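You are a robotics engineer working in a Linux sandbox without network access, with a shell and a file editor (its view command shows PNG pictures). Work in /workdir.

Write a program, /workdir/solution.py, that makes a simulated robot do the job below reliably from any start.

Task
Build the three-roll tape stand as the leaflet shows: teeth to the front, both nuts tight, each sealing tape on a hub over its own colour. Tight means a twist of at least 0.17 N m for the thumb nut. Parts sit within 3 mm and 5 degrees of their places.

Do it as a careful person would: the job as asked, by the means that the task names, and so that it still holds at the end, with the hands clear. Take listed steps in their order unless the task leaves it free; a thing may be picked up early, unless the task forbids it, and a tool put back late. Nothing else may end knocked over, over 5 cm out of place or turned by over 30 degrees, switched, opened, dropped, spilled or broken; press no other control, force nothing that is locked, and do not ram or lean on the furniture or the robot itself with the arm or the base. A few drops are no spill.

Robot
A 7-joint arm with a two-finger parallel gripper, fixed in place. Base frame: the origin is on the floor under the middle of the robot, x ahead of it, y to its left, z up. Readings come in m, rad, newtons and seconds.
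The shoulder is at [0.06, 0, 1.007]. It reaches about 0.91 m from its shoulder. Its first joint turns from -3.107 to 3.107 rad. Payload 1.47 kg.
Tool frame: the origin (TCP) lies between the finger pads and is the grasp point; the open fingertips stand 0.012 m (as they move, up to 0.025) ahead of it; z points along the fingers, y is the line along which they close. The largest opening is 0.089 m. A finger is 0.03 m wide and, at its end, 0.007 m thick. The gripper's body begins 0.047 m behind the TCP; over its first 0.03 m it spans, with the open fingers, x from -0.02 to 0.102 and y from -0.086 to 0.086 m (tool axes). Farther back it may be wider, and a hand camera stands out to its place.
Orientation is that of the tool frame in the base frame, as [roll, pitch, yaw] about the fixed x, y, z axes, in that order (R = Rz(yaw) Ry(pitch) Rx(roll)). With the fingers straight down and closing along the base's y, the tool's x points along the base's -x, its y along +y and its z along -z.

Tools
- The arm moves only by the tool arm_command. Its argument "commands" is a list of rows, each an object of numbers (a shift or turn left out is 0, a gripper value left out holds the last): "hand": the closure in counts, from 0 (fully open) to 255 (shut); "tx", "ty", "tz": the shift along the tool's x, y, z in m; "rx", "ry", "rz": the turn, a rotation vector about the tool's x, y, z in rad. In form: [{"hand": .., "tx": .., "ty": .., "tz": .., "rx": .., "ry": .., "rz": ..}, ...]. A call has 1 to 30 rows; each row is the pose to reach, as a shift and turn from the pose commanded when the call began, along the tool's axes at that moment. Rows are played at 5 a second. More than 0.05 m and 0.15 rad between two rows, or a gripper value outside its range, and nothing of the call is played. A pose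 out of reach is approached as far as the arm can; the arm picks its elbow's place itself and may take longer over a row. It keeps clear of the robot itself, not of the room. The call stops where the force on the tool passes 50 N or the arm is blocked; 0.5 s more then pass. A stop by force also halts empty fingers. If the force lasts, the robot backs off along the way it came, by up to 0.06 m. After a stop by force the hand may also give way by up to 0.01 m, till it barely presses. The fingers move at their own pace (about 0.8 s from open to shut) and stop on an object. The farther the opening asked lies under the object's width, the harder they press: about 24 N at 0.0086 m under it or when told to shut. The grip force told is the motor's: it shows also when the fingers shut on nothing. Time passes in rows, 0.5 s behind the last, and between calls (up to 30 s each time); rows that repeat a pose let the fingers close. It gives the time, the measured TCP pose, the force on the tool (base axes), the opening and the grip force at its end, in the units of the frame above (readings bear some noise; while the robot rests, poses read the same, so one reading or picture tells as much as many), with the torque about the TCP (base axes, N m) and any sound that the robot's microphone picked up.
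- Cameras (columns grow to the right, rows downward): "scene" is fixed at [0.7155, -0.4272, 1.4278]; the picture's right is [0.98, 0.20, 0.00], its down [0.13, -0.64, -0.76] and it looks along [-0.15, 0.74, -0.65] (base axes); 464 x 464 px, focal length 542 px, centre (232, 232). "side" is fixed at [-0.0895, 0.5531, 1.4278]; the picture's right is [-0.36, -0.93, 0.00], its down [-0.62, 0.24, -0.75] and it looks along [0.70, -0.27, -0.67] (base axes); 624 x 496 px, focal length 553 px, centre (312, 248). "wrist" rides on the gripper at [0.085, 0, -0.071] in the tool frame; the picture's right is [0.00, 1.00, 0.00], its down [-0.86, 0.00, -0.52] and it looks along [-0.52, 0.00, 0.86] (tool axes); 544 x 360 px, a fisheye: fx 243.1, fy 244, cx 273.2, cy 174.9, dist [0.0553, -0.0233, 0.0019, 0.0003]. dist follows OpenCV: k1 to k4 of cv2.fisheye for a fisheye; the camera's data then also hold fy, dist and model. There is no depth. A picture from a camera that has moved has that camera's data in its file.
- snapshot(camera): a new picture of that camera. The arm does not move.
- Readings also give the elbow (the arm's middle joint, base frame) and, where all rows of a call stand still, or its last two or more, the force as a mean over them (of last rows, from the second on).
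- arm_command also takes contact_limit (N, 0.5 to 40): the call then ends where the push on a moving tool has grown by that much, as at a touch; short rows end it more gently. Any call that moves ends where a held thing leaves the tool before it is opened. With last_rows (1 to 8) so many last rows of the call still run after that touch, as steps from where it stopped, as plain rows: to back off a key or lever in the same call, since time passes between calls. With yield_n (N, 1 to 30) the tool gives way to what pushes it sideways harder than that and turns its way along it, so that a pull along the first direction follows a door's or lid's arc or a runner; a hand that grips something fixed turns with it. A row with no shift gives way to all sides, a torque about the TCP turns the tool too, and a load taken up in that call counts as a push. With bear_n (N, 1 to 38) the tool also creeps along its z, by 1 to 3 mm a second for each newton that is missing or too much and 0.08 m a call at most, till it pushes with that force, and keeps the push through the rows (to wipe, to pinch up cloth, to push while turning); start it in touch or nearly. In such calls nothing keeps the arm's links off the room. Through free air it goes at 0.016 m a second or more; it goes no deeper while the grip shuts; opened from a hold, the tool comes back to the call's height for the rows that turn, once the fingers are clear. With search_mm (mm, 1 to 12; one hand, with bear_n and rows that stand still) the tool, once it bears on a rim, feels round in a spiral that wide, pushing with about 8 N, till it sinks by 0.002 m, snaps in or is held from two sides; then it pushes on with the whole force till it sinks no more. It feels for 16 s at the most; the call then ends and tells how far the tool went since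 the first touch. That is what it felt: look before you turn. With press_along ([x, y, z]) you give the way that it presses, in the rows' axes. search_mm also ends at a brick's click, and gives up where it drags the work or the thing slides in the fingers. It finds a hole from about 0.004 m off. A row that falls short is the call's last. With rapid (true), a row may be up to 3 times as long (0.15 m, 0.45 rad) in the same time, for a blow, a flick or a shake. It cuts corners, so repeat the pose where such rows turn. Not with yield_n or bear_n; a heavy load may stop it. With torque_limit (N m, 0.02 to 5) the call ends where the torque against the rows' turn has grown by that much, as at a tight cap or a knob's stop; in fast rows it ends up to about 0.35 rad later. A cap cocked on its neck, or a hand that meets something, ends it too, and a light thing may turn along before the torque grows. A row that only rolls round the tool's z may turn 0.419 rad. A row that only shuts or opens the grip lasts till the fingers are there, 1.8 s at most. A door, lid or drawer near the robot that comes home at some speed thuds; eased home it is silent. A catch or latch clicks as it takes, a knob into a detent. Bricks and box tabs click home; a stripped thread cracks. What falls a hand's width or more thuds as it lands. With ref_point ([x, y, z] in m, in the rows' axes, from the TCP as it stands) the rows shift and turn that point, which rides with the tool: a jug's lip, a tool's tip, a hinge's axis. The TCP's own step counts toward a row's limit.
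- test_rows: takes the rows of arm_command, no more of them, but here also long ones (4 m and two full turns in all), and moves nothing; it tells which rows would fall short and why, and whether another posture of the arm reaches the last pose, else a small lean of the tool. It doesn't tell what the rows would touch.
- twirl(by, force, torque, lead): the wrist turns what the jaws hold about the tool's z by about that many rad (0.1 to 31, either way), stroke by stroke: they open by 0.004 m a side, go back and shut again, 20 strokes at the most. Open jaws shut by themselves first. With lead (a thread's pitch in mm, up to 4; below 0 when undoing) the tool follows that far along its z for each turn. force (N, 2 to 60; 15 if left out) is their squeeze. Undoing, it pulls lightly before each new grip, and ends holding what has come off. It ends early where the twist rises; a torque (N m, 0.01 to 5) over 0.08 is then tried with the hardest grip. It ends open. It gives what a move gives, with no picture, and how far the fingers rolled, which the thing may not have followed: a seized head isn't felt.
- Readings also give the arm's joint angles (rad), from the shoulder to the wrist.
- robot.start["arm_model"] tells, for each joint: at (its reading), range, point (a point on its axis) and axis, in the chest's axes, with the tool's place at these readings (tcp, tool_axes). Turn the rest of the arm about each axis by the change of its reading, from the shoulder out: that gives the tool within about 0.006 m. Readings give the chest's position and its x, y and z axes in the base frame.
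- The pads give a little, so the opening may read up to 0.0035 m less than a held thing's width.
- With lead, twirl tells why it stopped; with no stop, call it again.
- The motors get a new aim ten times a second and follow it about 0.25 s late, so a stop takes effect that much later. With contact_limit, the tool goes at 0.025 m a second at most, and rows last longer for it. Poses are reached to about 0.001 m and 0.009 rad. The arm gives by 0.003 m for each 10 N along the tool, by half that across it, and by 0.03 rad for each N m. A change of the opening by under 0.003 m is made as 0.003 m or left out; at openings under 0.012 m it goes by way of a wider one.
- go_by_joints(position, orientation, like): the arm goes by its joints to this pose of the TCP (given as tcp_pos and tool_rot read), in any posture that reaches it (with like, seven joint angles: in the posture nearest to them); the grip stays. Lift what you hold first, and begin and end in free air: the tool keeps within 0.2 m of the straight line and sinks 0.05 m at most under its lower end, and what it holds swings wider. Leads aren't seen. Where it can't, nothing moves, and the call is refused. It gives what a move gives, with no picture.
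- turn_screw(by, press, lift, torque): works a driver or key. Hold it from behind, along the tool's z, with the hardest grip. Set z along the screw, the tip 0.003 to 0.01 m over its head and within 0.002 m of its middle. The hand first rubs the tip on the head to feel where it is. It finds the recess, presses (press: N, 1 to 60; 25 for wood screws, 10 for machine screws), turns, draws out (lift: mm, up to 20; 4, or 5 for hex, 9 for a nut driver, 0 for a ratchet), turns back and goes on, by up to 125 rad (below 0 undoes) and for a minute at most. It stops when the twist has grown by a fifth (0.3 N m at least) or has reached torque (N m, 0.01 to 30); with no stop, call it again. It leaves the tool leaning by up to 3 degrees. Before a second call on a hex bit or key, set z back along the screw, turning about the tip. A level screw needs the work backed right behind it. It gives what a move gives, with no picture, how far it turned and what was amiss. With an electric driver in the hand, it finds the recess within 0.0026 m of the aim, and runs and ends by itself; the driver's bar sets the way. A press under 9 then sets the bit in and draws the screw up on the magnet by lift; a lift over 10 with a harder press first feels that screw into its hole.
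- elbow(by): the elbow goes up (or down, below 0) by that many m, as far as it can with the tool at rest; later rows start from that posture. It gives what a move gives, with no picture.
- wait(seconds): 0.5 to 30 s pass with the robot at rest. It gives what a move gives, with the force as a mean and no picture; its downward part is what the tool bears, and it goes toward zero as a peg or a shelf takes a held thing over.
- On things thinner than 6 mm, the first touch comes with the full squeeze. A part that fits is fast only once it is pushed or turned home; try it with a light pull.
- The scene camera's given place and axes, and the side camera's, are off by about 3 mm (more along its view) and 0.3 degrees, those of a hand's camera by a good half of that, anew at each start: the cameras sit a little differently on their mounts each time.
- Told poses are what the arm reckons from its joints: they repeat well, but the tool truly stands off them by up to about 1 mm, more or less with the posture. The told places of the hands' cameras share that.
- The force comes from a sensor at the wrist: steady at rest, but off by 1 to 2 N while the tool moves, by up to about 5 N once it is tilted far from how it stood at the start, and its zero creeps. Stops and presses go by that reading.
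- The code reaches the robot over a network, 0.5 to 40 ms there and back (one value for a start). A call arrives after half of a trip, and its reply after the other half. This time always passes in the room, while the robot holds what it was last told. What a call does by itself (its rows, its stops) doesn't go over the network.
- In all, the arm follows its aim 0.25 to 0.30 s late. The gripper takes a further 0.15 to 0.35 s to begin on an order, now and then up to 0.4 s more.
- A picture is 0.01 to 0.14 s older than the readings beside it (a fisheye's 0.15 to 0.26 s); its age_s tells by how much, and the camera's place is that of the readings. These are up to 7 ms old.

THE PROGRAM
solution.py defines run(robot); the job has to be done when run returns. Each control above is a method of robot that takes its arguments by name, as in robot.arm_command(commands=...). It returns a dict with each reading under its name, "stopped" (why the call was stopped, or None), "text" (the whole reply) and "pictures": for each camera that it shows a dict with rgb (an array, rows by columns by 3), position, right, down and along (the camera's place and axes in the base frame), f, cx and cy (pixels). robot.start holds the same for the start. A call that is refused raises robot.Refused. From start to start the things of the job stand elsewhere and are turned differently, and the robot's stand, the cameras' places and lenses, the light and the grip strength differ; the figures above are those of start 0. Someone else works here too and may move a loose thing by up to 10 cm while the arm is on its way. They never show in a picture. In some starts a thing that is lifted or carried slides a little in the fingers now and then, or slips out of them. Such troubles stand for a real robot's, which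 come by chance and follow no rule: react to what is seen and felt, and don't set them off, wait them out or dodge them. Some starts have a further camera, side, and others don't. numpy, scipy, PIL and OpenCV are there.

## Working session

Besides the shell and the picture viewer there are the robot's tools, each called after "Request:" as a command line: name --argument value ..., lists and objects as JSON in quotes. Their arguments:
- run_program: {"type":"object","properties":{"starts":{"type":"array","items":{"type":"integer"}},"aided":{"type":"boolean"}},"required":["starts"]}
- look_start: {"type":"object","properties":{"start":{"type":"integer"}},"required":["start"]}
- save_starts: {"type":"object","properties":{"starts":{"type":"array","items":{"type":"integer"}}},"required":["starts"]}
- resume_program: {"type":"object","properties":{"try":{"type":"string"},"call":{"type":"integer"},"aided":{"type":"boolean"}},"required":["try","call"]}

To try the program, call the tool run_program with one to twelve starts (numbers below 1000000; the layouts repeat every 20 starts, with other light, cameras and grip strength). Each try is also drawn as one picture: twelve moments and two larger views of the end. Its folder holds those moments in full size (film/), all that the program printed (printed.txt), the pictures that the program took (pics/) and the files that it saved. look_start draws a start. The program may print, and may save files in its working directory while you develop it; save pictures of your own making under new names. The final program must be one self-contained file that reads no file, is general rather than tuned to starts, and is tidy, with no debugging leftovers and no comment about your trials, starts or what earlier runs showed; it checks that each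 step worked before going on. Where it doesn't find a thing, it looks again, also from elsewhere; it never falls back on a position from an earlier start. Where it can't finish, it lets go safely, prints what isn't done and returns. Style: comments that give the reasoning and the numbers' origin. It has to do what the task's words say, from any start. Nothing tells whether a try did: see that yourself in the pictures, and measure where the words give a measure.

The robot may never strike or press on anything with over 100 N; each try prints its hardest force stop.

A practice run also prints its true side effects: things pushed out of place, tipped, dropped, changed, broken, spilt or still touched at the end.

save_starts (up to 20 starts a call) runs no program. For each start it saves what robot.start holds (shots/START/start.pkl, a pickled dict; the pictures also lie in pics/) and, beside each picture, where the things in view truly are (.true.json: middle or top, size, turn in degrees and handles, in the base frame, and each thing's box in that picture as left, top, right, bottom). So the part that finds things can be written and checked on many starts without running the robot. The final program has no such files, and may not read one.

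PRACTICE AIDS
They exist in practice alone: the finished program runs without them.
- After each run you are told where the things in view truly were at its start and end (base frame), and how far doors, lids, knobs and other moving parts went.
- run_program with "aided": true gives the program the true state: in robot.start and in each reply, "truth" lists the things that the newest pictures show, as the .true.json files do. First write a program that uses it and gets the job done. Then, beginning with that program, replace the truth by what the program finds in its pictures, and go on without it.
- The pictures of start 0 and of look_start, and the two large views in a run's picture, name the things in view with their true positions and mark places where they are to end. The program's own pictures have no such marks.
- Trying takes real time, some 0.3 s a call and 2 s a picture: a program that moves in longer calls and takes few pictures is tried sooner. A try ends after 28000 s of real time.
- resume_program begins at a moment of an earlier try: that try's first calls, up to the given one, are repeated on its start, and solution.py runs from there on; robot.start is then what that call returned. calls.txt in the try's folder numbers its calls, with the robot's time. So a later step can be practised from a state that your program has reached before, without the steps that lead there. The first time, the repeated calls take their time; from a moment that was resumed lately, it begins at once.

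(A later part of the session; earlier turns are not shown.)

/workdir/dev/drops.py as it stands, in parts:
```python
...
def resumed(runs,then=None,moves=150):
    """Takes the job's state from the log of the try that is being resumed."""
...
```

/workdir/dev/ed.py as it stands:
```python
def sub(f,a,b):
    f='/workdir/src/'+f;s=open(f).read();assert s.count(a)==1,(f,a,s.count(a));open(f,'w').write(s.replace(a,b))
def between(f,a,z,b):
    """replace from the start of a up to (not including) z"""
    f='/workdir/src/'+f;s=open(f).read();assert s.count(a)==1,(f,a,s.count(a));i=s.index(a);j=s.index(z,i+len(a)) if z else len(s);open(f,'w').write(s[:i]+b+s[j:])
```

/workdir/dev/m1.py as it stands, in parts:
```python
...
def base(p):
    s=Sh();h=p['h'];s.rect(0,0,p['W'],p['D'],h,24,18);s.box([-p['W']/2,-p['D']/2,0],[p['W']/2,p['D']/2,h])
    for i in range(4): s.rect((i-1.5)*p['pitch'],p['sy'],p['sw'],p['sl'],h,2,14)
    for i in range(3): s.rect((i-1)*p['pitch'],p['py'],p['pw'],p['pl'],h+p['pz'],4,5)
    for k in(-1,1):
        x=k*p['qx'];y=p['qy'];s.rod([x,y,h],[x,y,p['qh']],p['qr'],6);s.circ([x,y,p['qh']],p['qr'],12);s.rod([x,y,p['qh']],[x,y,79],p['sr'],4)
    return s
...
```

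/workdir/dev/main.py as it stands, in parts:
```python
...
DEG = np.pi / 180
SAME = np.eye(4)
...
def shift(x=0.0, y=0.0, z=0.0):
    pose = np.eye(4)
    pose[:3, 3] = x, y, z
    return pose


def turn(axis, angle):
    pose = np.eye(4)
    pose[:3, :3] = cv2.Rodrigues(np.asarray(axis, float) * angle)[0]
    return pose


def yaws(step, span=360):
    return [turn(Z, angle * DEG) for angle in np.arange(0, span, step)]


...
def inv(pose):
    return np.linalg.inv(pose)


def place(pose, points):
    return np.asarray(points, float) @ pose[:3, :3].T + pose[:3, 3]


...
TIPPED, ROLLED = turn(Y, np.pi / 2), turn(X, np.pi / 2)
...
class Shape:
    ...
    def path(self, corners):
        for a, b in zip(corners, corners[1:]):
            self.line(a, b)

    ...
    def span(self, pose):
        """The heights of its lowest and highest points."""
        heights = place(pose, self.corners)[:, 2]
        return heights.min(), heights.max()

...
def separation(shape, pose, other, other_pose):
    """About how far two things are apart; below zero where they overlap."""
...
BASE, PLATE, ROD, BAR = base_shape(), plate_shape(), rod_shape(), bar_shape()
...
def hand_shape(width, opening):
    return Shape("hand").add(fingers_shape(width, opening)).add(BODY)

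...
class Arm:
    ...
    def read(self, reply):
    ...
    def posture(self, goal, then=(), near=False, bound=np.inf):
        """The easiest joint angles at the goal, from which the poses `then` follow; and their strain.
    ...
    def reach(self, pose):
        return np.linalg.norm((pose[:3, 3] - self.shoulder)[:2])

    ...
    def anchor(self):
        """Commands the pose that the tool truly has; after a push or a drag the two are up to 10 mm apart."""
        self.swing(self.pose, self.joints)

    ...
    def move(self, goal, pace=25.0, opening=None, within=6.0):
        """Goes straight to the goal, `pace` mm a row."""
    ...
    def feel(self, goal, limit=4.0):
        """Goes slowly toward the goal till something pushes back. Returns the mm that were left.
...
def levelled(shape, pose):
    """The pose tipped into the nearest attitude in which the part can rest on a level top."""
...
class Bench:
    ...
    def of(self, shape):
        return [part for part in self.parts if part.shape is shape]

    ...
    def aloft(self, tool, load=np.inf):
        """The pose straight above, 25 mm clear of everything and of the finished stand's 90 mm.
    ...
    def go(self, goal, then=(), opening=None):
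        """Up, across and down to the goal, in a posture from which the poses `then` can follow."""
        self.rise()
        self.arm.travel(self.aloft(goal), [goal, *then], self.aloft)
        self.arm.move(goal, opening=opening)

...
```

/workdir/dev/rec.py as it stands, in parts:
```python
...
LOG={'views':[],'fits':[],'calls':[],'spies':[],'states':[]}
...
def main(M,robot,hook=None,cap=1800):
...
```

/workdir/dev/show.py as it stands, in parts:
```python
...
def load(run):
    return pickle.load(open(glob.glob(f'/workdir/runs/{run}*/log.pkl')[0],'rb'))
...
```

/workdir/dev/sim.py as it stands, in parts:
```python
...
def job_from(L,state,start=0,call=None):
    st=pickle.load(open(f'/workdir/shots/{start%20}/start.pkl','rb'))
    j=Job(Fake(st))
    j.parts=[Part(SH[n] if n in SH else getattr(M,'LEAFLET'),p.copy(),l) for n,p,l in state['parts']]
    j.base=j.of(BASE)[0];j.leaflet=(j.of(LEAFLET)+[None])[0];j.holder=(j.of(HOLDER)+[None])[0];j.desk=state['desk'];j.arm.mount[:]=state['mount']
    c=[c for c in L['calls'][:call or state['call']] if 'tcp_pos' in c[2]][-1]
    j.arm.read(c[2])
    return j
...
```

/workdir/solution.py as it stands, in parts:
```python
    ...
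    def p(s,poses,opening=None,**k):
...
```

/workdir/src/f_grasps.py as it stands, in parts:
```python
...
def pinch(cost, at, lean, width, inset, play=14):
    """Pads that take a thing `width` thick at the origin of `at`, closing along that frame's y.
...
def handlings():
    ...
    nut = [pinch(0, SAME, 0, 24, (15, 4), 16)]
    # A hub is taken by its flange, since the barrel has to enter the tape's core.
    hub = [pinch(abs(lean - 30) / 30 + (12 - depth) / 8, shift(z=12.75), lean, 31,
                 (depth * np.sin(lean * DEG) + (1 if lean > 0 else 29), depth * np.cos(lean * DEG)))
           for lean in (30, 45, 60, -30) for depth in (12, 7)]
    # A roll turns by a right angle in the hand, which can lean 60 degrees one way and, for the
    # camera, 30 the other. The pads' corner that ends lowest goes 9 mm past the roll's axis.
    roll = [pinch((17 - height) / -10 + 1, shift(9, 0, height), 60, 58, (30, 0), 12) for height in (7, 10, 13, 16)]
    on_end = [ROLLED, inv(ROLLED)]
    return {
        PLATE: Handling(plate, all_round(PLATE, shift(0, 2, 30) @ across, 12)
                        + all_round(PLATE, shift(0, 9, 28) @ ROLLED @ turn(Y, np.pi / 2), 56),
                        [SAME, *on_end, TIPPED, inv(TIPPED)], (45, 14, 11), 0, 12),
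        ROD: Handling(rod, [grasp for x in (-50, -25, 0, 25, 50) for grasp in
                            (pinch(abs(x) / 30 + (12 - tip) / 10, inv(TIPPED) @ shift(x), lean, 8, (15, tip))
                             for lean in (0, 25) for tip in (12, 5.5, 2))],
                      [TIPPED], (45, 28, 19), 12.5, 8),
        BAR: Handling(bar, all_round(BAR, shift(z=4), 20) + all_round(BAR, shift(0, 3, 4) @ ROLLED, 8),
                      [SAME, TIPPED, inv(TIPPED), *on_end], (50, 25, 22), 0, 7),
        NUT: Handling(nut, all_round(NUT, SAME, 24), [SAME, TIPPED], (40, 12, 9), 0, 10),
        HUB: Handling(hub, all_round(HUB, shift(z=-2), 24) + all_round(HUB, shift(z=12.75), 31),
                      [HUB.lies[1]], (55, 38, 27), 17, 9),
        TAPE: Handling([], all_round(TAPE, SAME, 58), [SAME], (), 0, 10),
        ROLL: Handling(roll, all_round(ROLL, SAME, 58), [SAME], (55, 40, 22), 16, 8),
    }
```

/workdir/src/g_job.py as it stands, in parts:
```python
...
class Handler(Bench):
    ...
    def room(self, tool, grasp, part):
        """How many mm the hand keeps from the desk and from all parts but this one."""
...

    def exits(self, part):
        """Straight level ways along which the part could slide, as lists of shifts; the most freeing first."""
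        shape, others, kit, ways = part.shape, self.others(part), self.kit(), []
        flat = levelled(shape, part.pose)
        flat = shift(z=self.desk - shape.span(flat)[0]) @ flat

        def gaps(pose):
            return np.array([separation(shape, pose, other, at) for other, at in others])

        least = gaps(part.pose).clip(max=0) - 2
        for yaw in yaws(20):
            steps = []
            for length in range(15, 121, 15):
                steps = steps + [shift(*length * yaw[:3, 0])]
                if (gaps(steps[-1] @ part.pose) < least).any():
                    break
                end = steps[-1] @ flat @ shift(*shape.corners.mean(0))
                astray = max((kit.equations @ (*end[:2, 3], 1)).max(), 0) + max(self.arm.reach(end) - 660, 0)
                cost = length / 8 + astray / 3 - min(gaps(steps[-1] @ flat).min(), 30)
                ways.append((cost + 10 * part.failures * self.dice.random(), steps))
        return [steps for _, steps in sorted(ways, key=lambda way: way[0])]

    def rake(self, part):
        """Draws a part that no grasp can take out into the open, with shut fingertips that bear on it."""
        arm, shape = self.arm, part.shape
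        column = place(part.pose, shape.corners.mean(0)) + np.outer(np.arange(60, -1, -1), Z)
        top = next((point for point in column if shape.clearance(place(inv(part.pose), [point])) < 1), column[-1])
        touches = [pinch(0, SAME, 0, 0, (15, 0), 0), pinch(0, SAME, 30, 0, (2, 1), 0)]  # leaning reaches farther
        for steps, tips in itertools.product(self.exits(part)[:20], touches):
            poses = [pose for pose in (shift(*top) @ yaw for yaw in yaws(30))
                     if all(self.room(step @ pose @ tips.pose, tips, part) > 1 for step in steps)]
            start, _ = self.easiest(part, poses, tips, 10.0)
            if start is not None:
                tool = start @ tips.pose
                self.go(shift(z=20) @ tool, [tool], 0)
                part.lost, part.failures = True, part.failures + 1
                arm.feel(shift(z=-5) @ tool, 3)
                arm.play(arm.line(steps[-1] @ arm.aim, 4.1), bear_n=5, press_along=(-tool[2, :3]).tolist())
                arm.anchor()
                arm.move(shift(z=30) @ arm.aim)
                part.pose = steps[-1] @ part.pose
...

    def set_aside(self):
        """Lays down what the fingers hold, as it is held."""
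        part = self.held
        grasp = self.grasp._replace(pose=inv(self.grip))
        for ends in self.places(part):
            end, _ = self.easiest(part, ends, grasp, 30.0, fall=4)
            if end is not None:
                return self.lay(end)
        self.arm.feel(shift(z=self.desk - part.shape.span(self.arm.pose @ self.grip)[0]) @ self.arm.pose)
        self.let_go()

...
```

```bash
cd /workdir && sed -n 290,540p src/g_job.py
```

```text
Step = namedtuple("Step", "name parts action")


class Job(Handler):
    def __init__(self, robot):
        super().__init__(robot)
        self.tapes = []      # from the left bay to the right
        self.inspected = False

    def match_colours(self, patches, views):
        """Pairs tapes and patches so that their hues agree best."""
        face = 22 * Shape.spokes(Z, 24) + 12 * Z
        tapes = self.of(TAPE)
        tints = {tape: unit(sum(view.tint(place(tape.pose, face)) for view in views)) for tape in tapes}
        self.tapes = max(itertools.permutations(tapes),
                         key=lambda order: sum(tints[tape] @ unit(patch) for tape, patch in zip(order, patches)))

    def draw_base(self):
        """Draws the base nearer if the wrist would have to go beyond 690 mm; it reaches 724."""
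        arm, base = self.arm, self.base
        # The wrist is over the studs, and 135 mm to the right of a roll, for which the hand leans.
        spots = [(x, STUD_Y, 0) for x in (-STUD_X, STUD_X)] + [(SLOTS[0], 0, 0), (BAYS[2] + 135, AXLE_Y, 0)]

        def farthest(pose):
            return np.linalg.norm((place(pose, spots) - arm.shoulder)[:, :2], axis=1).max()

        if farthest(base.pose) < 690 or self.riders(base):
            return False
        points = np.vstack([place(pose, shape.points) for shape, pose in self.others(base)])
        points[:, 2] = self.desk + 10

        def cost(step):
            pose = base.pose @ nudge(step)
            return (np.hypot(*step[:2]) + 100 * abs(step[5])
                    + 5 * max(35 - BASE.clearance(place(inv(pose), points)), 0))

        ticks = range(-120, 121, 15)
        steps = [(x, y, 0, 0, 0, yaw * DEG) for x in ticks for y in ticks for yaw in range(-45, 46, 15)]
        goal = base.pose @ nudge(min((step for step in steps if farthest(base.pose @ nudge(step)) < 680), key=cost))
        # The fingers go into the two middle slots and take the 29 mm between them.
        grasps = [pinch(lean / 20, shift(z=BASE_TOP) @ turn(Z, yaw * DEG), lean, 29, (15, 6 - lean / 4), 6)
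                  for yaw in (90, -90) for lean in (0, 10)]
        way = self.choose(base, grasps, [goal])
        if not way:
            raise Trouble("the base is out of reach")
        grasp = way.grasp.pose
        self.go(shift(z=70) @ base.pose @ grasp, [base.pose @ grasp, goal @ grasp], 35)
        self.track(base, [self.look()], 5)
        arm.move(shift(z=15) @ base.pose @ grasp)
        base.lost = True
        if arm.feel(base.pose @ grasp) > 3:
            raise Trouble("the fingers missed the base's slots")
        arm.jaws(0)
        try:
            # At 18 N the base is over the payload, so it slides on the desk; the arm lags under the drag.
            arm.move(goal @ grasp, 6, within=25)
        finally:
            arm.anchor()
            base.pose = arm.pose @ inv(grasp)
            base.pose = shift(*base.pose[:2, 3], self.desk) @ turn(Z, heading(base.pose))
            arm.jaws(35)
        arm.move(shift(z=70) @ arm.aim)
        self.track(base, [self.look()], 5)
        return True

    def tighten(self, nut, seat):
        """Runs the nut down its thread, then turns on in steps till the wrist reads a clear excess of twist."""
        arm, base = self.arm, self.base

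        def tool(yaw):
            # The fingertips stay just over the bar's blade, where they cover 5.5 mm of the seated nut.
            return spot(base.pose @ seat) @ turn(Z, yaw) @ pinch(0, shift(z=7), 0, 24, (15, 5.5)).pose

        outward = arm.azimuth(nut.pose)
        yaw = outward + min(np.arange(-180, 180, 30) * DEG,
                            key=lambda angle: arm.posture(tool(outward + angle))[1] + abs(angle) / 3)
        self.go(shift(z=35) @ tool(yaw), [tool(yaw)], 36)
        view = self.look()
        self.track(base, [view])
        self.track(nut, [view])
        nut.lost = True
        if arm.feel(tool(yaw)) > 3:
            raise Trouble("the fingers met something at the thumb nut")
        for part in self.of(PLATE) + self.of(BAR):
            part.fast = True
        # Six turns seat the nut. The hand creeps up by as much as 1 mm a stroke, so it is set anew after each turn.
        for _ in range(12):
            arm.read(arm.robot.twirl(by=6.3, torque=0.2, lead=0.8))
            seated = "twist" in (arm.stopped or "")
            if arm.width < 30:
                arm.jaws(36)
            arm.anchor()
            arm.move(tool(heading(arm.pose)), 3)
            if seated:
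                break
        twists = [0.0]
        if seated:
            zero = arm.torque[2]
            arm.jaws(0)
            # The twist grows by about 0.03 N m a step and reads to 0.02; the fingers slip near 0.35.
            while len(twists) < 9 and min(twists[-2:]) < 0.24:
                arm.play([arm.aim @ turn(Z, 0.025 * k) for k in (1, 2, 3)])
                twists.append(arm.torque[2] - zero)
        arm.jaws(34)
        arm.move(shift(z=45) @ arm.aim)
        nut.tight = max(twists) > 0.21
        self.confirm(nut, base, seat)

    def fit_roll(self, tape, seat):
        """One move toward the tape's seat: onto the rails, then a hub into it, then both into the stand."""
        if tape.shape is ROLL:
            return self.bring([tape], self.base, [seat] if tape.pose[2, 2] > 0.9 else [])
        if abs(tape.pose[2, 2]) < 0.995 or abs(tape.pose[2, 3] - self.desk - 37) > 3:
            return self.bring([tape], self.holder, [])
        tape.pose = spot(tape.pose)
        hubs = sorted(self.of(HUB), key=lambda hub: apart(hub.pose, tape.pose))
        for hub in hubs:
            if hub.lost:
                self.find(hub)
        if not any(sits(HUB, hub.pose, tape.pose) for hub in hubs):
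            self.bring(hubs, tape, yaws(20))
        for hub in hubs:
            if not hub.lost and sits(HUB, hub.pose, tape.pose):
                self.parts.remove(hub)
                tape.shape = ROLL

    def find_tape(self, tape):
        """Finds a tape and, if a hub is missing, sees whether that is in it."""
        last = tape.pose
        if tape.shape is ROLL:
            self.parts.append(Part(HUB, last, lost=True))
        tape.shape = TAPE
        views = self.find(tape)
        hub = next((hub for hub in reversed(self.of(HUB)) if hub.lost), None)

        def support(shape, pose):
            return refine(views, shape, pose, (0.5, 0.5, 0.5, 0.01, 0.01, 0.01), self.others(tape), (2.5, 1.5))[1]

        # A flange hides the core's edge and adds its own. On a level top it stands 8 mm proud.
        fits = [(max(support(roll_shape(proud), pose) for proud in (0, 4, 8)) + 0.02 * pose[:3, 2] @ last[:3, 2], pose)
                for pose in (tape.pose, tape.pose @ DOWN) if pose[2, 2] > -0.3]
        merit, pose = max(fits, key=lambda fit: fit[0])
        # The faces of a tape on its rim may not show; it keeps its hub till it is seen lying flat without one.
        if hub and merit + 0.1 * (pose[2, 2] < 0.5) > support(TAPE, tape.pose):
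            self.parts.remove(hub)
            tape.shape, tape.pose = ROLL, spun(ROLL, pose)
        elif hub and apart(hub.pose, last) < 1:
            hub.pose = tape.pose

    def inspect(self):
        """Looks the stand over from all round; what doesn't show where it should counts as lost."""
        views = self.circle(self.base.pose, 140)
        self.track(self.base, views)
        for part in self.riders(self.base):
            self.stays(part, views)
        self.inspected = True

    def sitting(self, shape, seat):
        return next((part for part in self.of(shape)
                     if not part.lost and sits(shape, part.pose, self.base.pose @ seat)), None)

    def on_stud(self, seat):
        """The nut on this seat's stud and its height over the seat. It may be on the thread, so it is never pulled."""
        for nut in self.of(NUT):
            x, y, height = place(inv(self.base.pose @ seat), nut.pose[:3, 3])
            if not nut.lost and np.hypot(x, y) < 6 and -5 < height < THREAD + 4:
                return nut, height
        return None, 0

    def progress(self):
        """The leaflet's steps that aren't done, in order; and the parts that are in their seats."""
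        steps, seated = [], []

        def fit(shape, seats):
            free = [part for part in self.of(shape) if part not in seated]
            self.bring(free, self.base, seats)

        rod_seats = [shift(0, ROD_Y, ROD_Z) @ yaw @ TIPPED for yaw in yaws(180)]
        for shape, seats in [*((PLATE, [shift(x, 0, SLOT_FLOOR)]) for x in SLOTS),
                             (ROD, rod_seats), (BAR, [shift(0, STUD_Y, POST_TOP)])]:
            seated.append(self.sitting(shape, seats[0]))
            if not seated[-1]:
                steps.append(Step(f"fitting a {shape.name}", self.of(shape), functools.partial(fit, shape, seats)))
        for seat in NUT_SEATS:
            nut, height = self.on_stud(seat)
            seated.append(nut)
            if not nut:
                seats = [shift(z=THREAD) @ seat @ yaw for yaw in yaws(30)]
                steps.append(Step("fitting a thumb nut", self.of(NUT), functools.partial(fit, NUT, seats)))
            elif not nut.tight or height > 2.5:
                steps.append(Step("tightening a thumb nut", [], functools.partial(self.tighten, nut, seat)))
        for tape, seat in zip(self.tapes, ROLL_SEATS):
            if tape is self.sitting(ROLL, seat):
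                seated.append(tape)
            else:
                steps.append(Step("fitting a roll of tape", [tape], functools.partial(self.fit_roll, tape, seat)))
        return steps, seated

    def advance(self):
        """Makes one move toward the finished stand. Returns False once there is none left."""
        if self.holds():
            self.set_aside()
        # A hub may be hidden under its tape, so it is searched for only once that is on the rails.
        lost = next((part for part in self.parts if part.lost and part.shape is not HUB), None)
        steps, seated = self.progress()
        if lost in self.tapes:
            self.find_tape(lost)
        elif lost:
            self.find(lost)
        elif steps:
            self.inspected = False
            litter = [part for part in self.riders(self.base) if part not in seated + steps[0].parts]
            if not self.draw_base() and not any(map(self.shunt, litter)):
                steps[0].action()
        elif self.inspected:
            return False
        else:
            self.inspect()
        return True

    def build(self):
        self.match_colours(*self.survey())
        troubles = 0
        for _ in range(150):  # 18 moves if all goes well
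            try:
                if not self.advance():
                    return
            except (Trouble, self.arm.robot.Refused) as trouble:
                print(f"Trying again: {trouble}")
                troubles += 1
                if troubles > 25:
                    break


def run(robot):
    job = Job(robot)
    try:
        job.build()
    except (Trouble, robot.Refused) as trouble:
        print(f"Giving up: {trouble}")
    try:
        if job.holds():
            job.set_aside()
        job.rise()
    except (Trouble, robot.Refused) as trouble:
        print(f"The hand could not be cleared: {trouble}")
    left = [step.name for step in job.progress()[0]] if job.tapes else ["everything"]
    print("Not done: " + ", ".join(left) if left else "The tape stand is built.")
```

```bash
cd /workdir && cat dev/rec.py dev/drops.py dev/ed.py dev/ev.sh dev/lg.sh dev/build.sh; cat dev/sim.py dev/t18.py dev/multi.py; ls runs | tail -30
```

```text
"""Development recorder: keeps every view, fit and call of a run, and logs the job's decisions."""
import sys,pickle,json,time,contextlib,traceback
import numpy as np
LOG={'views':[],'fits':[],'calls':[],'spies':[],'states':[]}
NAMES={'base':'tape stand base','tape on its hub':'sealing tape'}
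def truth_near(M,part,pose=None):
    c=part.shape.corners;c=M.place(part.pose if pose is None else pose,(c.min(0)+c.max(0))/2)
    L=[t for d in [k[2] for k in LOG['calls'] if k[0]=='snapshot'][-1:] for t in d.get('truth',[]) if t['name']==NAMES.get(part.shape.name,part.shape.name)]
    if not L: return ''
    t=min(L,key=lambda t:np.linalg.norm(np.array(t['centre'])*1000-c))
    return f"err {(c-np.array(t['centre'])*1000).round(0)} tilt {t['tilt']}"
def g6(M,a,b): return (M.gap(a,b)*[1,1,1,1e3,1e3,1e3]).round(1)
def install(M,robot):
    np.set_printoptions(precision=1,suppress=True,linewidth=200)
    t0=time.time()
    def say(*a): print(f"[{len(LOG['calls'])} v{len(LOG['views'])-1} {time.time()-t0:.0f}s]",*a)
    init=M.View.__init__
    def vinit(s,picture,tool,width,mount,heeded=None):
        init(s,picture,tool,width,mount,heeded)
        if heeded is not None: s.n=[i for i,d in enumerate(LOG['views']) if d['picture'] is picture][0];return
        s.n=len(LOG['views'])
        LOG['views'].append(dict(picture=picture,tool=tool.copy(),width=width,mount=mount.copy()))
    M.View.__init__=vinit
    ref=M.refine;last=[0]
    def refine(views,shape,pose,*a,**k):
        p,q=ref(views,shape,pose,*a,**k);last[0]=q
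        return p,q
    M.refine=refine
    def keep(views,part,pose,q): LOG['fits'].append(dict(views=[v.n for v in views],shape=part.shape.name,after=pose.copy(),support=q,mount=views[0].mount.copy()))
    def state(s): return dict(parts=[(p.shape.name,p.pose.copy(),p.lost) for p in s.parts],more=[{k:v for k,v in vars(p).items() if k not in('shape','pose','lost')} for p in s.parts],tapes=[s.parts.index(t) for t in s.tapes],held=s.held is not None,desk=s.desk,mount=s.arm.mount.copy(),call=len(LOG['calls']))
    def wrap(cls,name):
        f=getattr(cls,name)
        def deco(g): setattr(cls,name,lambda s,*a,**k:g(f,s,*a,**k))
        return deco
    @wrap(M.Bench,'refit')
    def _(f,s,part,views,*a):
        b=part.pose;r=f(s,part,views,*a);keep(views,part,part.pose,last[0])
        say('  refit',part.shape.name,g6(M,b,part.pose),'%.2f'%last[0],'' if r else 'WEAK '+truth_near(M,part));return r
    bo=M.best_of
    def best_of(views,shape,poses,*a):
        p,q=bo(views,shape,poses,*a);part=M.Part(shape,poses[0]);keep(views,part,p,q)
        say('  best',shape.name,p[:3,3].round(0),'up',p[2,:3].round(2).tolist(),'%.2f'%q,truth_near(M,part,p));return p,q
    M.best_of=best_of
    for nm in ('spy','spy_standing'):
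      @wrap(M.Bench,nm)
      def _(f,s,part,views,centre,radius,**k):
        LOG['spies'].append(dict(state(s),shape=part.shape.name,pose=part.pose.copy(),views=[v.n for v in views],centre=centre.copy(),radius=radius,k=k,index=s.parts.index(part) if part in s.parts else None));n=len(LOG['spies'])-1
        p,q=f(s,part,views,centre,radius,**k);LOG['spies'][n]['found']=(p,q);say('spy',n,'r',radius,part.shape.name,p[:3,3].round(0),'up',p[2,:3].round(2).tolist(),'%.2f'%q,truth_near(M,part,p));return p,q
    @wrap(M.Bench,'stays')
    def _(f,s,part,views):
        if part.fast: return f(s,part,views)
        Q=[];M.refine=lambda *a,**k:(Q.append(ref(*a,**k)),Q[-1])[1]
        try: r=f(s,part,views)
        finally: M.refine=refine
        p,q=max(Q[1:],key=lambda t:t[1]);keep(views,part,part.pose,Q[0][1])
        say('  stays' if r else '  GONE',part.shape.name,len(views),'%.2f/%.2f'%(Q[0][1],q),g6(M,part.pose,p).round().astype(int),truth_near(M,part));return r
    @wrap(M.Handler,'regrip')
    def _(f,s,view):
        b=s.grip;f(s,view);p=s.held;q=ref([view],p.shape,p.pose,(.1,.1,.1,0,0,0),reaches=(1.5,))[1];keep([view],p,p.pose,q)
        d=(M.gap(np.eye(4),s.grip@M.inv(b))*[1,1,1,1e3,1e3,1e3]).round(1)
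        say('  held',p.shape.name,d,'%.2f'%q,'w%.1f'%s.arm.width,truth_near(M,p),'SLID' if np.linalg.norm(d[:3])>2.5 else '')
    @wrap(M.Handler,'choose')
    def _(f,s,part,*a):
        w=f(s,part,*a)
        say('choose',part.shape.name,w and ('cost %.1f w%d lean %.0f/%.0f room %.1f'%(w.grasp.cost,w.grasp.width,*[np.degrees(np.arcsin((p@w.grasp.pose)[2,0])) for p in (w.start,w.end)],s.room(w.start@w.grasp.pose,w.grasp,part)),w.end[:3,3].round().tolist(),w.end[2,:3].round(1).tolist()));return w
    @wrap(M.Arm,'feel')
    def _(f,s,*a):
        n=len(LOG['calls']);r=f(s,*a);say('  feel left %.1f'%r,'calls',len(LOG['calls'])-n,s.force);return r
    @wrap(M.Handler,'offer')
    def _(f,s,target,seat):
        r=f(s,target,seat);say('  offer',r,s.held and g6(M,target.pose@seat,s.arm.pose@s.grip));return r
    @wrap(M.Handler,'rake')
    def _(f,s,part):
        b=part.pose;r=f(s,part);say('RAKE',part.shape.name,r,b[:3,3].round(),(part.pose-b)[:3,3].round(),[(c[2]['ft_force'],c[2]['stopped']) for c in LOG['calls'][-6:] if 'bear_n' in c[1]]);return r
    @wrap(M.Job,'find_tape')
    def _(f,s,tape):
        f(s,tape);say('tape is',tape.shape.name,tape.pose[:3,3].round(),tape.pose[2,:3].round(2))
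    @wrap(M.Job,'advance')
    def _(f,s):
        LOG['states'].append(state(s));say('ADVANCE',[x.name for x in s.progress()[0]][:1],[p.shape.name for p in s.parts if p.lost]);return f(s)
    @wrap(M.Job,'tighten')
    def _(f,s,nut,seat):
        n=len(LOG['calls']);f(s,nut,seat)
        say('  tight',nut.tight,[(round(c[2]['fingers rolled'],1),(c[2]['stopped'] or '')[4:9]) for c in LOG['calls'][n:] if c[0]=='twirl'],[c[2]['wrist_torque'][2] for c in LOG['calls'][n:] if c[0]=='arm_command' and c[1]['commands'][-1]['rz']==.075])
    return say
class Spy:
    def __init__(s,r,cap): s.t0=time.time();s.cap=cap;s.r=r; s.start=r.start; s.Refused=r.Refused
    def __getattr__(s,n):
        def f(**k):
            if time.time()-s.t0>s.cap: raise TimeoutError('real time cap')
            try: d=getattr(s.r,n)(**k)
            except s.r.Refused as e:
                LOG['calls'].append((n,k,{'refused':str(e)},len(LOG['views'])));print('REFUSED',n,e,k if n!='arm_command' else '');raise
            LOG['calls'].append((n,k,{a:b for a,b in d.items() if a not in('pictures','text')},len(LOG['views'])))
            for a in set(d)-KNOWN:
                if not a.startswith(('stopped in','stops so')): print('NEWKEY',len(LOG['calls']),n,a,d[a])
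            if d.get('stopped') and 'contact_limit' not in k and n!='twirl': print('   STOP',len(LOG['calls']),n,d['stopped'][:90])
            return d
        return f
KNOWN={'taken','stopped','text','t','tcp_pos','tool_rot','ft_force','wrist_torque','width','grasp_force','joint angles','elbow','chest position','chest axes','pictures','truth','mean force','fingers rolled','strokes',"joints allow a turn about the tool's z of",'the tool went since the first touch'}
def main(M,robot,hook=None,cap=1800):
    out=open('log.txt','w',buffering=1)
    try:
        with contextlib.redirect_stdout(out):
            say=install(M,robot);LOG['start']={k:v for k,v in robot.start.items() if k!='pictures'}
            if hook: hook(M,say)
            M.run(Spy(robot,cap))
    except Exception as e:
        traceback.print_exc(file=out);print('FAILED',repr(e))
    finally:
        pickle.dump(LOG,open('log.pkl','wb'));out.close()
        print(open('log.txt').read().splitlines()[-1][:200])
"""Development harness: opens the fingers on the way now and then, to practise the recoveries."""
import numpy as np,time,os
def make(chances,stop_after=None,skip_nuts=False,most=4):
    def hook(M,say):
        rng=np.random.default_rng(int(time.time()*1000)%2**31+os.getpid());done=[]
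        carry=M.Handler.carry
        def c(s,end,above):
            p=s.held;a=s.arm
            if p not in done and len(done)<most and M.apart(end,p.pose)>60 and rng.random()<chances.get(p.shape.name,0):
                done.append(p);f=rng.uniform(0,1.1);goal=s.aloft(s.tool_for(M.shift(z=above)@end))
                def at(f):
                    f=min(f,1);g=M.gap(a.pose,goal);P=a.pose@M.nudge(g*f);P[:3,3]=a.pose[:3,3]+f*(goal[:3,3]-a.pose[:3,3]);return s.aloft(P)
                P,Q=at(f),at(f+rng.uniform(0,90)/M.apart(a.pose,goal))
                try:
                    s.go(P)
                except M.Trouble as e:
                    say('harness',e);return carry(s,end,above)
                a.jaws(min(s.grasp.width+25,89));a.rest();a.jaws(0)
                say('DROP',p.shape.name,'f %.2f'%f,(a.pose@s.grip)[:3,3].round())
                try: s.go(Q)
                except M.Trouble: pass
                raise M.Trouble('dropped on purpose')
            return carry(s,end,above)
        M.Handler.carry=c
        progress=M.Job.progress
        def m(s):
            L,S=progress(s)
            if skip_nuts: L=[x for x in L if 'nut' not in x.name]
            if stop_after: L=[x for x in L if any(n in x.name for n in stop_after)]
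            return L,S
        M.Job.progress=m
    return hook
def resumed(runs,then=None,moves=150):
    """Takes the job's state from the log of the try that is being resumed."""
    import glob,pickle,rec
    def hook(M,say):
        init=M.Job.__init__;found={}
        def i(s,robot):
            now=robot.start
            for f in [f for r in runs for f in glob.glob(f'/workdir/runs/{r}*/log.pkl')]:
                L=pickle.load(open(f,'rb'))
                k=[n for n,c in enumerate(L['calls']) if abs(c[2].get('t',-9)-now['t'])<40 and np.allclose(c[2]['tcp_pos'],now['tcp_pos'],atol=4e-4)]
                S=[st for st in L['states'] if any(0<=st['call']-n-1<=2 for n in k)]
                if S: break
            st=S[0];n=int(f.split('start')[1].split('/')[0].split('_')[0]);say('resuming',f,st['call'])
            first=L.get('start') or pickle.load(open(f'/workdir/shots/{n%20}/start.pkl','rb'))
            robot.start=dict(first);init(s,robot);s.arm.read(now);rec.LOG['start']={k:v for k,v in first.items() if k!='pictures'}
            SH={x.name:x for x in vars(M).values() if isinstance(x,M.Shape)}
            s.parts=[M.Part(SH[a],p.copy(),l) for a,p,l in st['parts']]
            for p,d in zip(s.parts,st.get('more',[])): vars(p).update(d)
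            if 'more' not in st:
                for p in s.parts: p.strayed=p.shape is M.PLATE and abs(p.pose[2,2])<.99
            s.base=s.of(M.BASE)[0];s.leaflet=(s.of(M.LEAFLET)+[None])[0];s.holder=s.of(M.HOLDER)[0];s.desk=st['desk'];s.arm.mount[:]=st['mount']
            s.tapes=[s.parts[k] for k in st['tapes']] if 'tapes' in st else s.of(M.TAPE)
            s.panorama=[M.View(d['picture'],d['tool'],d['width'],s.arm.mount) for d in L['views'][:3]]
        M.Job.__init__=i
        M.Job.survey=lambda s:(0,0);M.Job.match_colours=lambda s,a,b:None
        adv=M.Job.advance;count=[0]
        def a(s):
            count[0]+=1;return count[0]<=moves and adv(s)
        M.Job.advance=a
        if then: then(M,say)
    return hook
def sub(f,a,b):
    f='/workdir/src/'+f;s=open(f).read();assert s.count(a)==1,(f,a,s.count(a));open(f,'w').write(s.replace(a,b))
def between(f,a,z,b):
    """replace from the start of a up to (not including) z"""
    f='/workdir/src/'+f;s=open(f).read();assert s.count(a)==1,(f,a,s.count(a));i=s.index(a);j=s.index(z,i+len(a)) if z else len(s);open(f,'w').write(s[:i]+b+s[j:])
#!/bin/sh
# ev.sh RUN [n] [width]: the events of a run from its first drop or trouble on, without repeats
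grep -vE "refit.*[0-9] $|  best |  stays |  feel left [0-3]\.|  offer True|  held .*[0-9] $|ADVANCE.*\[\]$" /workdir/runs/$1*/log.txt | awk '/DROP|Trying|GONE|SLID/{f=1} f' | sed -E 's/\[([0-9]+) v([0-9]+) [0-9]+s\]/\1 v\2/' | awk '{k=$0; sub(/^[0-9]+ v[0-9]+/,"",k); if (c[k]++<2) print}' | cut -c1-${3:-140} | head -n ${2:-30}
#!/bin/sh
# lg.sh RUN [from] [n]: the events of a run
grep -vE "refit.*[0-9] $|  best |  stays |  feel left [0-3]\.|  offer True|  held .*[0-9] $" /workdir/runs/$1*/log.txt | cut -c1-${4:-150} | tail -n +${2:-1} | head -n ${3:-40}
#!/bin/bash
cd /workdir; cat src/[a-z]_*.py > dev/main.py
"""Rebuilds a Job from a logged state, without a robot."""
from show import *
import main as M
class Fake:
    class Refused(Exception): pass
    def __init__(s,start): s.start=start
def job_from(L,state,start=0,call=None):
    st=pickle.load(open(f'/workdir/shots/{start%20}/start.pkl','rb'))
    j=Job(Fake(st))
    j.parts=[Part(SH[n] if n in SH else getattr(M,'LEAFLET'),p.copy(),l) for n,p,l in state['parts']]
    j.base=j.of(BASE)[0];j.leaflet=(j.of(LEAFLET)+[None])[0];j.holder=(j.of(HOLDER)+[None])[0];j.desk=state['desk'];j.arm.mount[:]=state['mount']
    c=[c for c in L['calls'][:call or state['call']] if 'tcp_pos' in c[2]][-1]
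    j.arm.read(c[2])
    return j
def spy_case(L,k,start=0):
    c=L['spies'][k];j=job_from(L,c,start);part=j.parts[c['index']] if c['index'] is not None else Part(SH[c['shape']],c['pose'])
    part.pose=c['pose'];V=[getview(L,i,j.arm.mount) for i in c['views']]
    return j,part,V,c
from sim import *
import time
for s,call in ((42,142),(45,250),(47,164),(48,228),(49,129)):
    L=load(f'023_start{s}');st=[x for x in L['states'] if x['call']>=call][0];j=job_from(L,st,s);print(s,st['call'],L['calls'][st['call']-1][0],L['calls'][st['call']-2][2]['t'])
    part=[p for p in j.of(PLATE) if abs(p.pose[2,0])>.8][0]
    class Stop(Exception):pass
    def go(goal,then,o): print('  ',goal[:3,3],(then[1]-then[0])[:3,3]);raise Stop
    j.go=go;t=time.time()
    try: print(j.rake(part))
    except Stop: print('   %.0fs'%(time.time()-t))
"""multi.py cols px RUN:views:x,y,z:halfmm ... : crops from several runs"""
from show import *
ims=[];px=int(sys.argv[2])
for a in sys.argv[3:]:
    run,vs,p,h=a.split(':');p=np.array(eval(p),float);L=load(run)
    for i in eval(f'[{vs}]'):
        v=getview(L,i,L['views'][-1]['mount'])
        F=[dict(shape=c['shape'],after=c['found'][0],support=c['found'][1]) for c in L['spies'] if i in c['views'] and 'found' in c and c['radius']<200] or [f for f in L['fits'] if i in f['views'] and f['shape']!='base']
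        F=[f for f in F if np.linalg.norm(f['after'][:3,3]-p)<float(h)*1.5][-1:]
        u=v.project(p[None])[0];r=float(h)*v.focal[0]/np.linalg.norm(p-v.camera[:3,3]);sc=px/2/r
        g=min(2.5,110/v.rgb[:300,100:440].mean())
        im=draw(v,[(SH[f['shape']],f['after'],(0,255,0)) for f in F],sc,(0,0,544,360),g)
        im=cv2.getRectSubPix(im,(px,px),tuple(u*sc));cv2.putText(im,f"{run[-2:]} v{i} "+''.join('%.2f'%f['support'] for f in F),(4,16),0,.55,(0,255,255),2);ims.append(im)
cv2.imwrite(f'/workdir/v/{os.environ.get("O","a")}.png',mont(ims,int(sys.argv[1])))
020_start23
020_start24
020_start28
020_start33
021_start21
021_start22
021_start24
021_start25
021_start28
021_start33
022_start22
022_start26
022_start27
022_start28
022_start29
022_start30
022_start32
022_start34
023_start40
023_start41
023_start42
023_start43
023_start44
023_start45
023_start46
023_start47
023_start48
023_start49
024_start42
025_start42
```

```bash
cd /workdir/dev && cat > /tmp/e1.py <<'EOF'
from ed import *
between('g_job.py','    def exits(self, part):','    def set_aside(self):','''    def exits(self, part):
        """Level ways along which the part could slide, as headings and lengths; the most freeing first."""
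        shape, others, kit, ways = part.shape, self.others(part), self.kit(), []
        flat = levelled(shape, part.pose)
        flat = shift(z=self.desk - shape.span(flat)[0]) @ flat

        def gaps(pose):
            return np.array([separation(shape, pose, other, at) for other, at in others])

        least = gaps(part.pose).clip(max=0) - 2
        for yaw in yaws(15):
            for length in range(15, 121, 15):
                step = shift(*length * yaw[:3, 0])
                if (gaps(step @ part.pose) < least).any():
                    break
                end = step @ flat @ shift(*shape.corners.mean(0))
                astray = max((kit.equations @ (*end[:2, 3], 1)).max(), 0) + max(self.arm.reach(end) - 660, 0)
                cost = length / 8 + astray / 3 - min(gaps(step @ flat).min(), 30)
                ways.append((cost + 10 * part.failures * self.dice.random(), yaw, length))
        return [way[1:] for way in sorted(ways, key=lambda way: way[0])]

    def stroke(self, part, yaw, length):
        """The tool's first and last pose to push the part along that way with shut fingertips, or None."""
        hand = hand_shape(0, 0)
        line = shift(*place(part.pose, part.shape.corners.mean(0))[:2], self.desk) @ yaw
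        # The tips go as low as they can: just over the desk, a holder or the base. Their flat side steers
        # the part best, their edge fits into more gaps, and a leaning hand reaches farther.
        for height, (lean, side), spin in itertools.product((3, 8, 18, 28, 40), ((0, 15), (30, 0)), (90, 270, 0, 180)):
            tips = pinch(0, shift(z=height) @ turn(Z, spin * DEG), lean, 0, (side, 0), 0)
            tools = {x: line @ shift(x) @ tips.pose for x in range(-140, 141, 5)}
            touch = next((x for x in range(-130, 1, 5) if separation(hand, tools[x], part.shape, part.pose) < -1), None)
            if touch is not None:
                first, last = tools[touch - 10], tools[touch + length]
                if (all(self.room(tools[x], tips, part) > 1 for x in range(touch - 10, touch + length + 6, 10))
                        and self.arm.posture(self.aloft(first), [first, last], bound=10)[1] < 10):
                    return first, last
        return None

    def rake(self, part):
        """Pushes a part that no grasp can take out into the open."""
        arm = self.arm
        for yaw, length in self.exits(part)[:40]:
            stroke = self.stroke(part, yaw, length)
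            if stroke:
                first, last = stroke
                self.go(shift(z=45) @ first, stroke, 0)
                part.lost, part.failures = True, part.failures + 1
                if arm.feel(first, 3) < 4:
                    pushed = max(length - arm.feel(last, 5), 0)
                    part.pose = shift(*pushed * yaw[:3, 0]) @ part.pose
                    arm.anchor()
                    arm.move(shift(*-4 * yaw[:3, 0]) @ arm.aim)
                arm.move(shift(z=45) @ arm.aim)
                return True
        return False

''')
sub('f_grasps.py','''[SAME, TIPPED, inv(TIPPED), *on_end], (50, 25, 22), 0, 7),''','''[SAME, *aslant], (50, 25, 22), 0, 7),''')
sub('f_grasps.py','''    on_end = [ROLLED, inv(ROLLED)]
''','''    on_end = [ROLLED, inv(ROLLED)]
    aslant = [turn(X, side * 40 * DEG) for side in (-1, 1)]  # a bar on its side falls flat from there
''')
sub('f_grasps.py','''    aslant = [turn(X, side * 40 * DEG)''','''    aslant = [turn(X, side * 46 * DEG)''')
EOF
python /tmp/e1.py && sh build.sh && cat > t18.py <<'EOF'
from sim import *
import time
for s,call in ((42,142),(45,250),(47,164),(48,228),(49,129)):
    L=load(f'023_start{s}');st=[x for x in L['states'] if x['call']>=call][0];j=job_from(L,st,s);print(s,st['call'])
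    for part in [p for p in j.of(PLATE) if abs(p.pose[2,0])>.1]:
        t=time.time();print('  part',part.pose[:3,3].round(),part.pose[2,:3].round(2),part.lost)
        for k,(yaw,l) in enumerate(j.exits(part)[:40]):
            r=j.stroke(part,yaw,l)
            if r: print('    ',k,yaw[:2,0].round(2),l,r[0][:3,3].round(),r[0][:3,:3].round(1).tolist());break
        print('   %.0fs'%(time.time()-t))
EOF
python t18.py
```

```text
42 142 snapshot 225.0Traceback (most recent call last):
  File "/tmp/e1.py", line 1, in <module>
    from ed import *
ModuleNotFoundError: No module named 'ed'
Traceback (most recent call last):
  File "/workdir/dev/t18.py", line 9, in <module>
    try: print(j.rake(part))
               ~~~~~~^^^^^^
  File "/workdir/dev/main.py", line 1526, in rake
    self.go(shift(z=20) @ tool, [tool], 0)
    ~~~~~~~^^^^^^^^^^^^^^^^^^^^^^^^^^^^^^^
  File "/workdir/dev/t18.py", line 7, in go
    def go(goal,then,o): print('  ',goal[:3,3],(then[1]-then[0])[:3,3]);raise Stop
                                                ~~~~^^^
IndexError: list index out of range
```

```bash
cd /workdir/dev && export PYTHONPATH=/workdir/dev && python /tmp/e1.py && sh build.sh && cat > t18.py <<'EOF'
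from sim import *
import time
for s,call in ((42,142),(45,250),(47,164),(48,228),(49,129)):
    L=load(f'023_start{s}');st=[x for x in L['states'] if x['call']>=call][0];j=job_from(L,st,s);print(s,st['call'])
    for part in [p for p in j.of(PLATE) if abs(p.pose[2,0])>.1]:
        t=time.time();print('  part',part.pose[:3,3].round(),part.pose[2,:3].round(2),part.lost)
        for k,(yaw,l) in enumerate(j.exits(part)[:40]):
            r=j.stroke(part,yaw,l)
            if r: print('    ',k,yaw[:2,0].round(2),l,r[0][:3,3].round(),r[0][:3,:3].round(1).tolist());break
        print('   %.0fs'%(time.time()-t))
EOF
python t18.py
```

```text
Traceback (most recent call last):
  File "/workdir/dev/t18.py", line 1, in <module>
    from sim import *
  File "/workdir/dev/sim.py", line 2, in <module>
    from show import *
  File "/workdir/dev/show.py", line 1, in <module>
    from main import *
  File "/workdir/dev/main.py", line 15, in <module>
    import cv2
ModuleNotFoundError: No module named 'cv2'
```

```bash
cd /workdir/dev && echo $PYTHONPATH; python t18.py
```

```text
42 142
  part [366. 581. 755.] [ 0.93  0.01 -0.36] False
     1 [-1.  0.] 75 [403. 601. 786.] [[0.9, -0.0, 0.5], [-0.0, -1.0, -0.0], [0.5, 0.0, -0.9]]
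   1s
45 250
  part [522. 467. 735.] [ 1. -0. -0.] False
     5 [0.97 0.26] 15 [451. 428. 767.] [[-0.8, -0.3, -0.5], [-0.2, 1.0, -0.1], [0.5, 0.0, -0.9]]
   2s
47 164
  part [312. 389. 758.] [ 0.91  0.09 -0.4 ] False
     0 [ 0.97 -0.26] 45 [265. 415. 782.] [[0.3, 1.0, 0.0], [1.0, -0.3, -0.0], [0.0, 0.0, -1.0]]
   0s
48 228
  part [495. 624. 736.] [-0.94 -0.    0.33] False
     0 [-0.87  0.5 ] 60 [542. 572. 763.] [[0.4, 0.9, 0.3], [0.8, -0.5, 0.4], [0.5, 0.0, -0.9]]
   0s
49 129
  part [476. 502. 735.] [ 0.95 -0.    0.3 ] False
     0 [-0.5  -0.87] 120 [497. 579. 762.] [[0.4, 0.9, 0.3], [0.7, -0.5, 0.4], [0.5, 0.0, -0.9]]
   1s
  part [411. 596. 737.] [-0.23  0.    0.97] False
     0 [-0.5  -0.87] 30 [443. 664. 799.] [[0.4, 0.9, 0.3], [0.7, -0.5, 0.4], [0.5, 0.0, -0.9]]
   1s
```

```bash
cd /workdir/dev && cat > /tmp/e1.py <<'EOF'
import sys;sys.path.insert(0,'/workdir/dev')
from ed import *
sub('g_job.py','''        for height, (lean, side), spin in itertools.product((3, 8, 18, 28, 40), ((0, 15), (30, 0)), (90, 270, 0, 180)):
            tips = pinch(0, shift(z=height) @ turn(Z, spin * DEG), lean, 0, (side, 0), 0)
''','''        holds = [(0, 90), (0, 270), (0, 0), (0, 180), (30, 90), (30, 270), (30, 180)]
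        for height, (lean, spin) in itertools.product((3, 8, 18, 28, 40), holds):
            tips = pinch(0, shift(z=height) @ turn(Z, spin * DEG), lean, 0, (15 - lean / 2, 0), 0)
''')
EOF
python /tmp/e1.py; sh build.sh
python - <<'EOF'
import re
s=open('/workdir/dev/rec.py').read()
s=s.replace(""",[(c[2]['ft_force'],c[2]['stopped']) for c in LOG['calls'][-6:] if 'bear_n' in c[1]]);return r""",""");return r""")
open('/workdir/dev/rec.py','w').write(s)
EOF
cat > /workdir/solution.py <<'EOF'
import sys
sys.path.insert(0,'/workdir/dev')
import rec,main,drops
def run(robot): rec.main(main,robot,drops.resumed(['023'],None,moves=7),cap=900)
EOF
```

```text
(no output)
```

Request:
resume_program --try "023_start42" --call 142 --aided true

```text
start 42: the program ran to its end; ended at 462 s after 88 calls; force stops 0; side effects: none; picture: runs/026_start42/film.png
truly, at the start (base frame, m): tape stand base middle [0.578, 0.342, 0.769], turned -42.0 degrees; cheek plate middle [0.369, 0.579, 0.764], turned -49.0 degrees; cheek plate middle [0.393, 0.552, 0.764], turned -49.0 degrees; cheek plate middle [0.416, 0.524, 0.764], turned 131.0 degrees; cheek plate middle [0.44, 0.497, 0.764], turned -49.0 degrees; sealing tape middle [0.727, 0.146, 0.767], turned -38.0 degrees; roll hub middle [0.614, 0.12, 0.756], turned -38.0 degrees; sealing tape middle [0.782, 0.217, 0.767], turned -38.0 degrees; roll hub middle [0.669, 0.191, 0.756], turned -38.0 degrees; sealing tape middle [0.672, 0.074, 0.767], turned -38.0 degrees; roll hub middle [0.724, 0.262, 0.756], turned -38.0 degrees; guide rod middle [0.319, 0.384, 0.75], turned -47.0 degrees; tear bar middle [0.282, 0.35, 0.754], turned -47.0 degrees; thumb nut middle [0.513, 0.25, 0.737], turned 52.0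 degrees; thumb nut middle [0.468, 0.227, 0.737], turned -58.0 degrees; bar holder middle [0.299, 0.365, 0.74], turned -47.0 degrees
truly, at the end (base frame, m): tape stand base middle [0.565, 0.349, 0.769], turned -48.0 degrees; cheek plate middle [0.333, 0.631, 0.736], turned -50.0 degrees; cheek plate middle [0.4, 0.558, 0.764], turned -53.0 degrees; cheek plate middle [0.421, 0.529, 0.764], turned 127.0 degrees; cheek plate middle [0.443, 0.5, 0.764], turned -53.0 degrees; sealing tape middle [0.727, 0.146, 0.767], turned -38.0 degrees; roll hub middle [0.614, 0.12, 0.756], turned -38.0 degrees; sealing tape middle [0.782, 0.217, 0.767], turned -38.0 degrees; roll hub middle [0.669, 0.191, 0.756], turned -38.0 degrees; sealing tape middle [0.672, 0.074, 0.767], turned -38.0 degrees; roll hub middle [0.724, 0.262, 0.756], turned -38.0 degrees; guide rod middle [0.319, 0.384, 0.75], turned -47.0 degrees; tear bar middle [0.282, 0.35, 0.754], turned -47.0 degrees; thumb nut middle [0.513, 0.25, 0.737], turned 52.0 degrees; thumb nut middle [0.468, 0.227, 0.737], turned -58.0 degrees; cheek holder middle [0.411, 0.544, 0.737], turned -53.0 degrees
Not done: fitting a cheek plate, fitting a cheek plate, fitting a cheek plate, fitting a cheek plate, fitting a guide rod, fitting a tear bar, fitting a thumb nut, fitting a thumb nut, fitting a roll
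```

Request:
resume_program --try "023_start45" --call 250 --aided true

```text
start 45: the program ran to its end; ended at 620 s after 153 calls; force stops 0; side effects: none; picture: runs/027_start45/film.png
truly, at the start (base frame, m): tape stand base middle [0.553, 0.303, 0.769], turned 8.0 degrees; cheek plate middle [0.348, 0.529, 0.764], turned -35.0 degrees; cheek plate middle [0.378, 0.508, 0.764], turned -35.0 degrees; cheek plate middle [0.407, 0.487, 0.764], turned 145.0 degrees; cheek plate middle [0.436, 0.466, 0.764], turned -35.0 degrees; sealing tape middle [0.777, 0.089, 0.767], turned -43.0 degrees; roll hub middle [0.661, 0.074, 0.756], turned -43.0 degrees; sealing tape middle [0.838, 0.155, 0.767], turned -43.0 degrees; roll hub middle [0.722, 0.14, 0.756], turned -43.0 degrees; sealing tape middle [0.715, 0.023, 0.767], turned -43.0 degrees; roll hub middle [0.784, 0.206, 0.756], turned -43.0 degrees; guide rod middle [0.277, 0.39, 0.75], turned -59.0 degrees; tear bar middle [0.235, 0.365, 0.754], turned -59.0 degrees; thumb nut middle [0.406, 0.183, 0.737], turned 135.0 degrees; thumb nut middle [0.476, 0.109, 0.737], turned 93.0 degrees; roll holder middle [0.756, 0.108, 0.742], turned -43.0 degrees
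truly, at the end (base frame, m): tape stand base middle [0.535, 0.299, 0.769], turned -26.0 degrees; cheek plate middle [0.478, 0.326, 0.772], turned -26.0 degrees; cheek plate middle [0.516, 0.309, 0.772], turned -26.0 degrees; cheek plate middle [0.474, 0.187, 0.758], turned -120.0 degrees; cheek plate middle [0.436, 0.467, 0.764], turned -36.0 degrees; sealing tape middle [0.777, 0.089, 0.767], turned -43.0 degrees; roll hub middle [0.661, 0.074, 0.756], turned -43.0 degrees; sealing tape middle [0.838, 0.155, 0.767], turned -43.0 degrees; roll hub middle [0.722, 0.14, 0.756], turned -43.0 degrees; sealing tape middle [0.715, 0.023, 0.767], turned -43.0 degrees; roll hub middle [0.784, 0.206, 0.756], turned -43.0 degrees; guide rod middle [0.277, 0.39, 0.75], turned -59.0 degrees; tear bar middle [0.235, 0.365, 0.754], turned -59.0 degrees; thumb nut middle [0.406, 0.183, 0.737], turned 135.0 degrees; thumb nut middle [0.476, 0.109, 0.737], turned 93.0 degrees; roll holder middle [0.756, 0.108, 0.742], turned -43.0 degrees
Not done: fitting a cheek plate, fitting a cheek plate, fitting a guide rod, fitting a tear bar, fitting a thumb nut, fitting a thumb nut, fitting a roll of tape, fitting a roll of tape, fitting a rol
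```

Request:
resume_program --try "023_start47" --call 164 --aided true

```text
start 47: the program ran to its end; ended at 493 s after 83 calls; force stops 0; side effects: none; picture: runs/028_start47/film.png
truly, at the start (base frame, m): tape stand base middle [0.562, 0.301, 0.769], turned 132.0 degrees; cheek plate middle [0.362, 0.558, 0.764], turned -56.0 degrees; cheek plate middle [0.382, 0.528, 0.764], turned -56.0 degrees; cheek plate middle [0.403, 0.498, 0.764], turned 124.0 degrees; cheek plate middle [0.423, 0.469, 0.764], turned -56.0 degrees; sealing tape middle [0.7, 0.08, 0.767], turned -45.0 degrees; roll hub middle [0.584, 0.069, 0.756], turned -45.0 degrees; sealing tape middle [0.764, 0.143, 0.767], turned -45.0 degrees; roll hub middle [0.648, 0.132, 0.756], turned -45.0 degrees; sealing tape middle [0.636, 0.016, 0.767], turned -45.0 degrees; roll hub middle [0.711, 0.196, 0.756], turned -45.0 degrees; guide rod middle [0.296, 0.398, 0.75], turned -46.0 degrees; tear bar middle [0.261, 0.364, 0.754], turned -46.0 degrees; thumb nut middle [0.462, 0.218, 0.737], turned -163.0 degrees; thumb nut middle [0.409, 0.166, 0.737], turned -14.0 degrees; bar holder middle [0.276, 0.379, 0.74], turned -46.0 degrees
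truly, at the end (base frame, m): tape stand base middle [0.562, 0.301, 0.769], turned 132.0 degrees; cheek plate middle [0.604, 0.255, 0.772], turned 132.0 degrees; cheek plate middle [0.381, 0.386, 0.745], turned 65.0 degrees; cheek plate middle [0.403, 0.498, 0.764], turned 124.0 degrees; cheek plate middle [0.423, 0.469, 0.764], turned -56.0 degrees; sealing tape middle [0.7, 0.08, 0.767], turned -45.0 degrees; roll hub middle [0.584, 0.069, 0.756], turned -45.0 degrees; sealing tape middle [0.764, 0.143, 0.767], turned -45.0 degrees; roll hub middle [0.648, 0.132, 0.756], turned -45.0 degrees; sealing tape middle [0.636, 0.016, 0.767], turned -45.0 degrees; roll hub middle [0.711, 0.196, 0.756], turned -45.0 degrees; guide rod middle [0.296, 0.398, 0.75], turned -46.0 degrees; tear bar middle [0.261, 0.364, 0.754], turned -46.0 degrees; thumb nut middle [0.462, 0.218, 0.737], turned -163.0 degrees; thumb nut middle [0.409, 0.166, 0.737], turned -14.0 degrees; bar holder middle [0.276, 0.379, 0.74], turned -46.0 degrees
Not done: fitting a cheek plate, fitting a cheek plate, fitting a cheek plate, fitting a guide rod, fitting a tear bar, fitting a thumb nut, fitting a thumb nut, fitting a roll of tape, fitting a roll
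```

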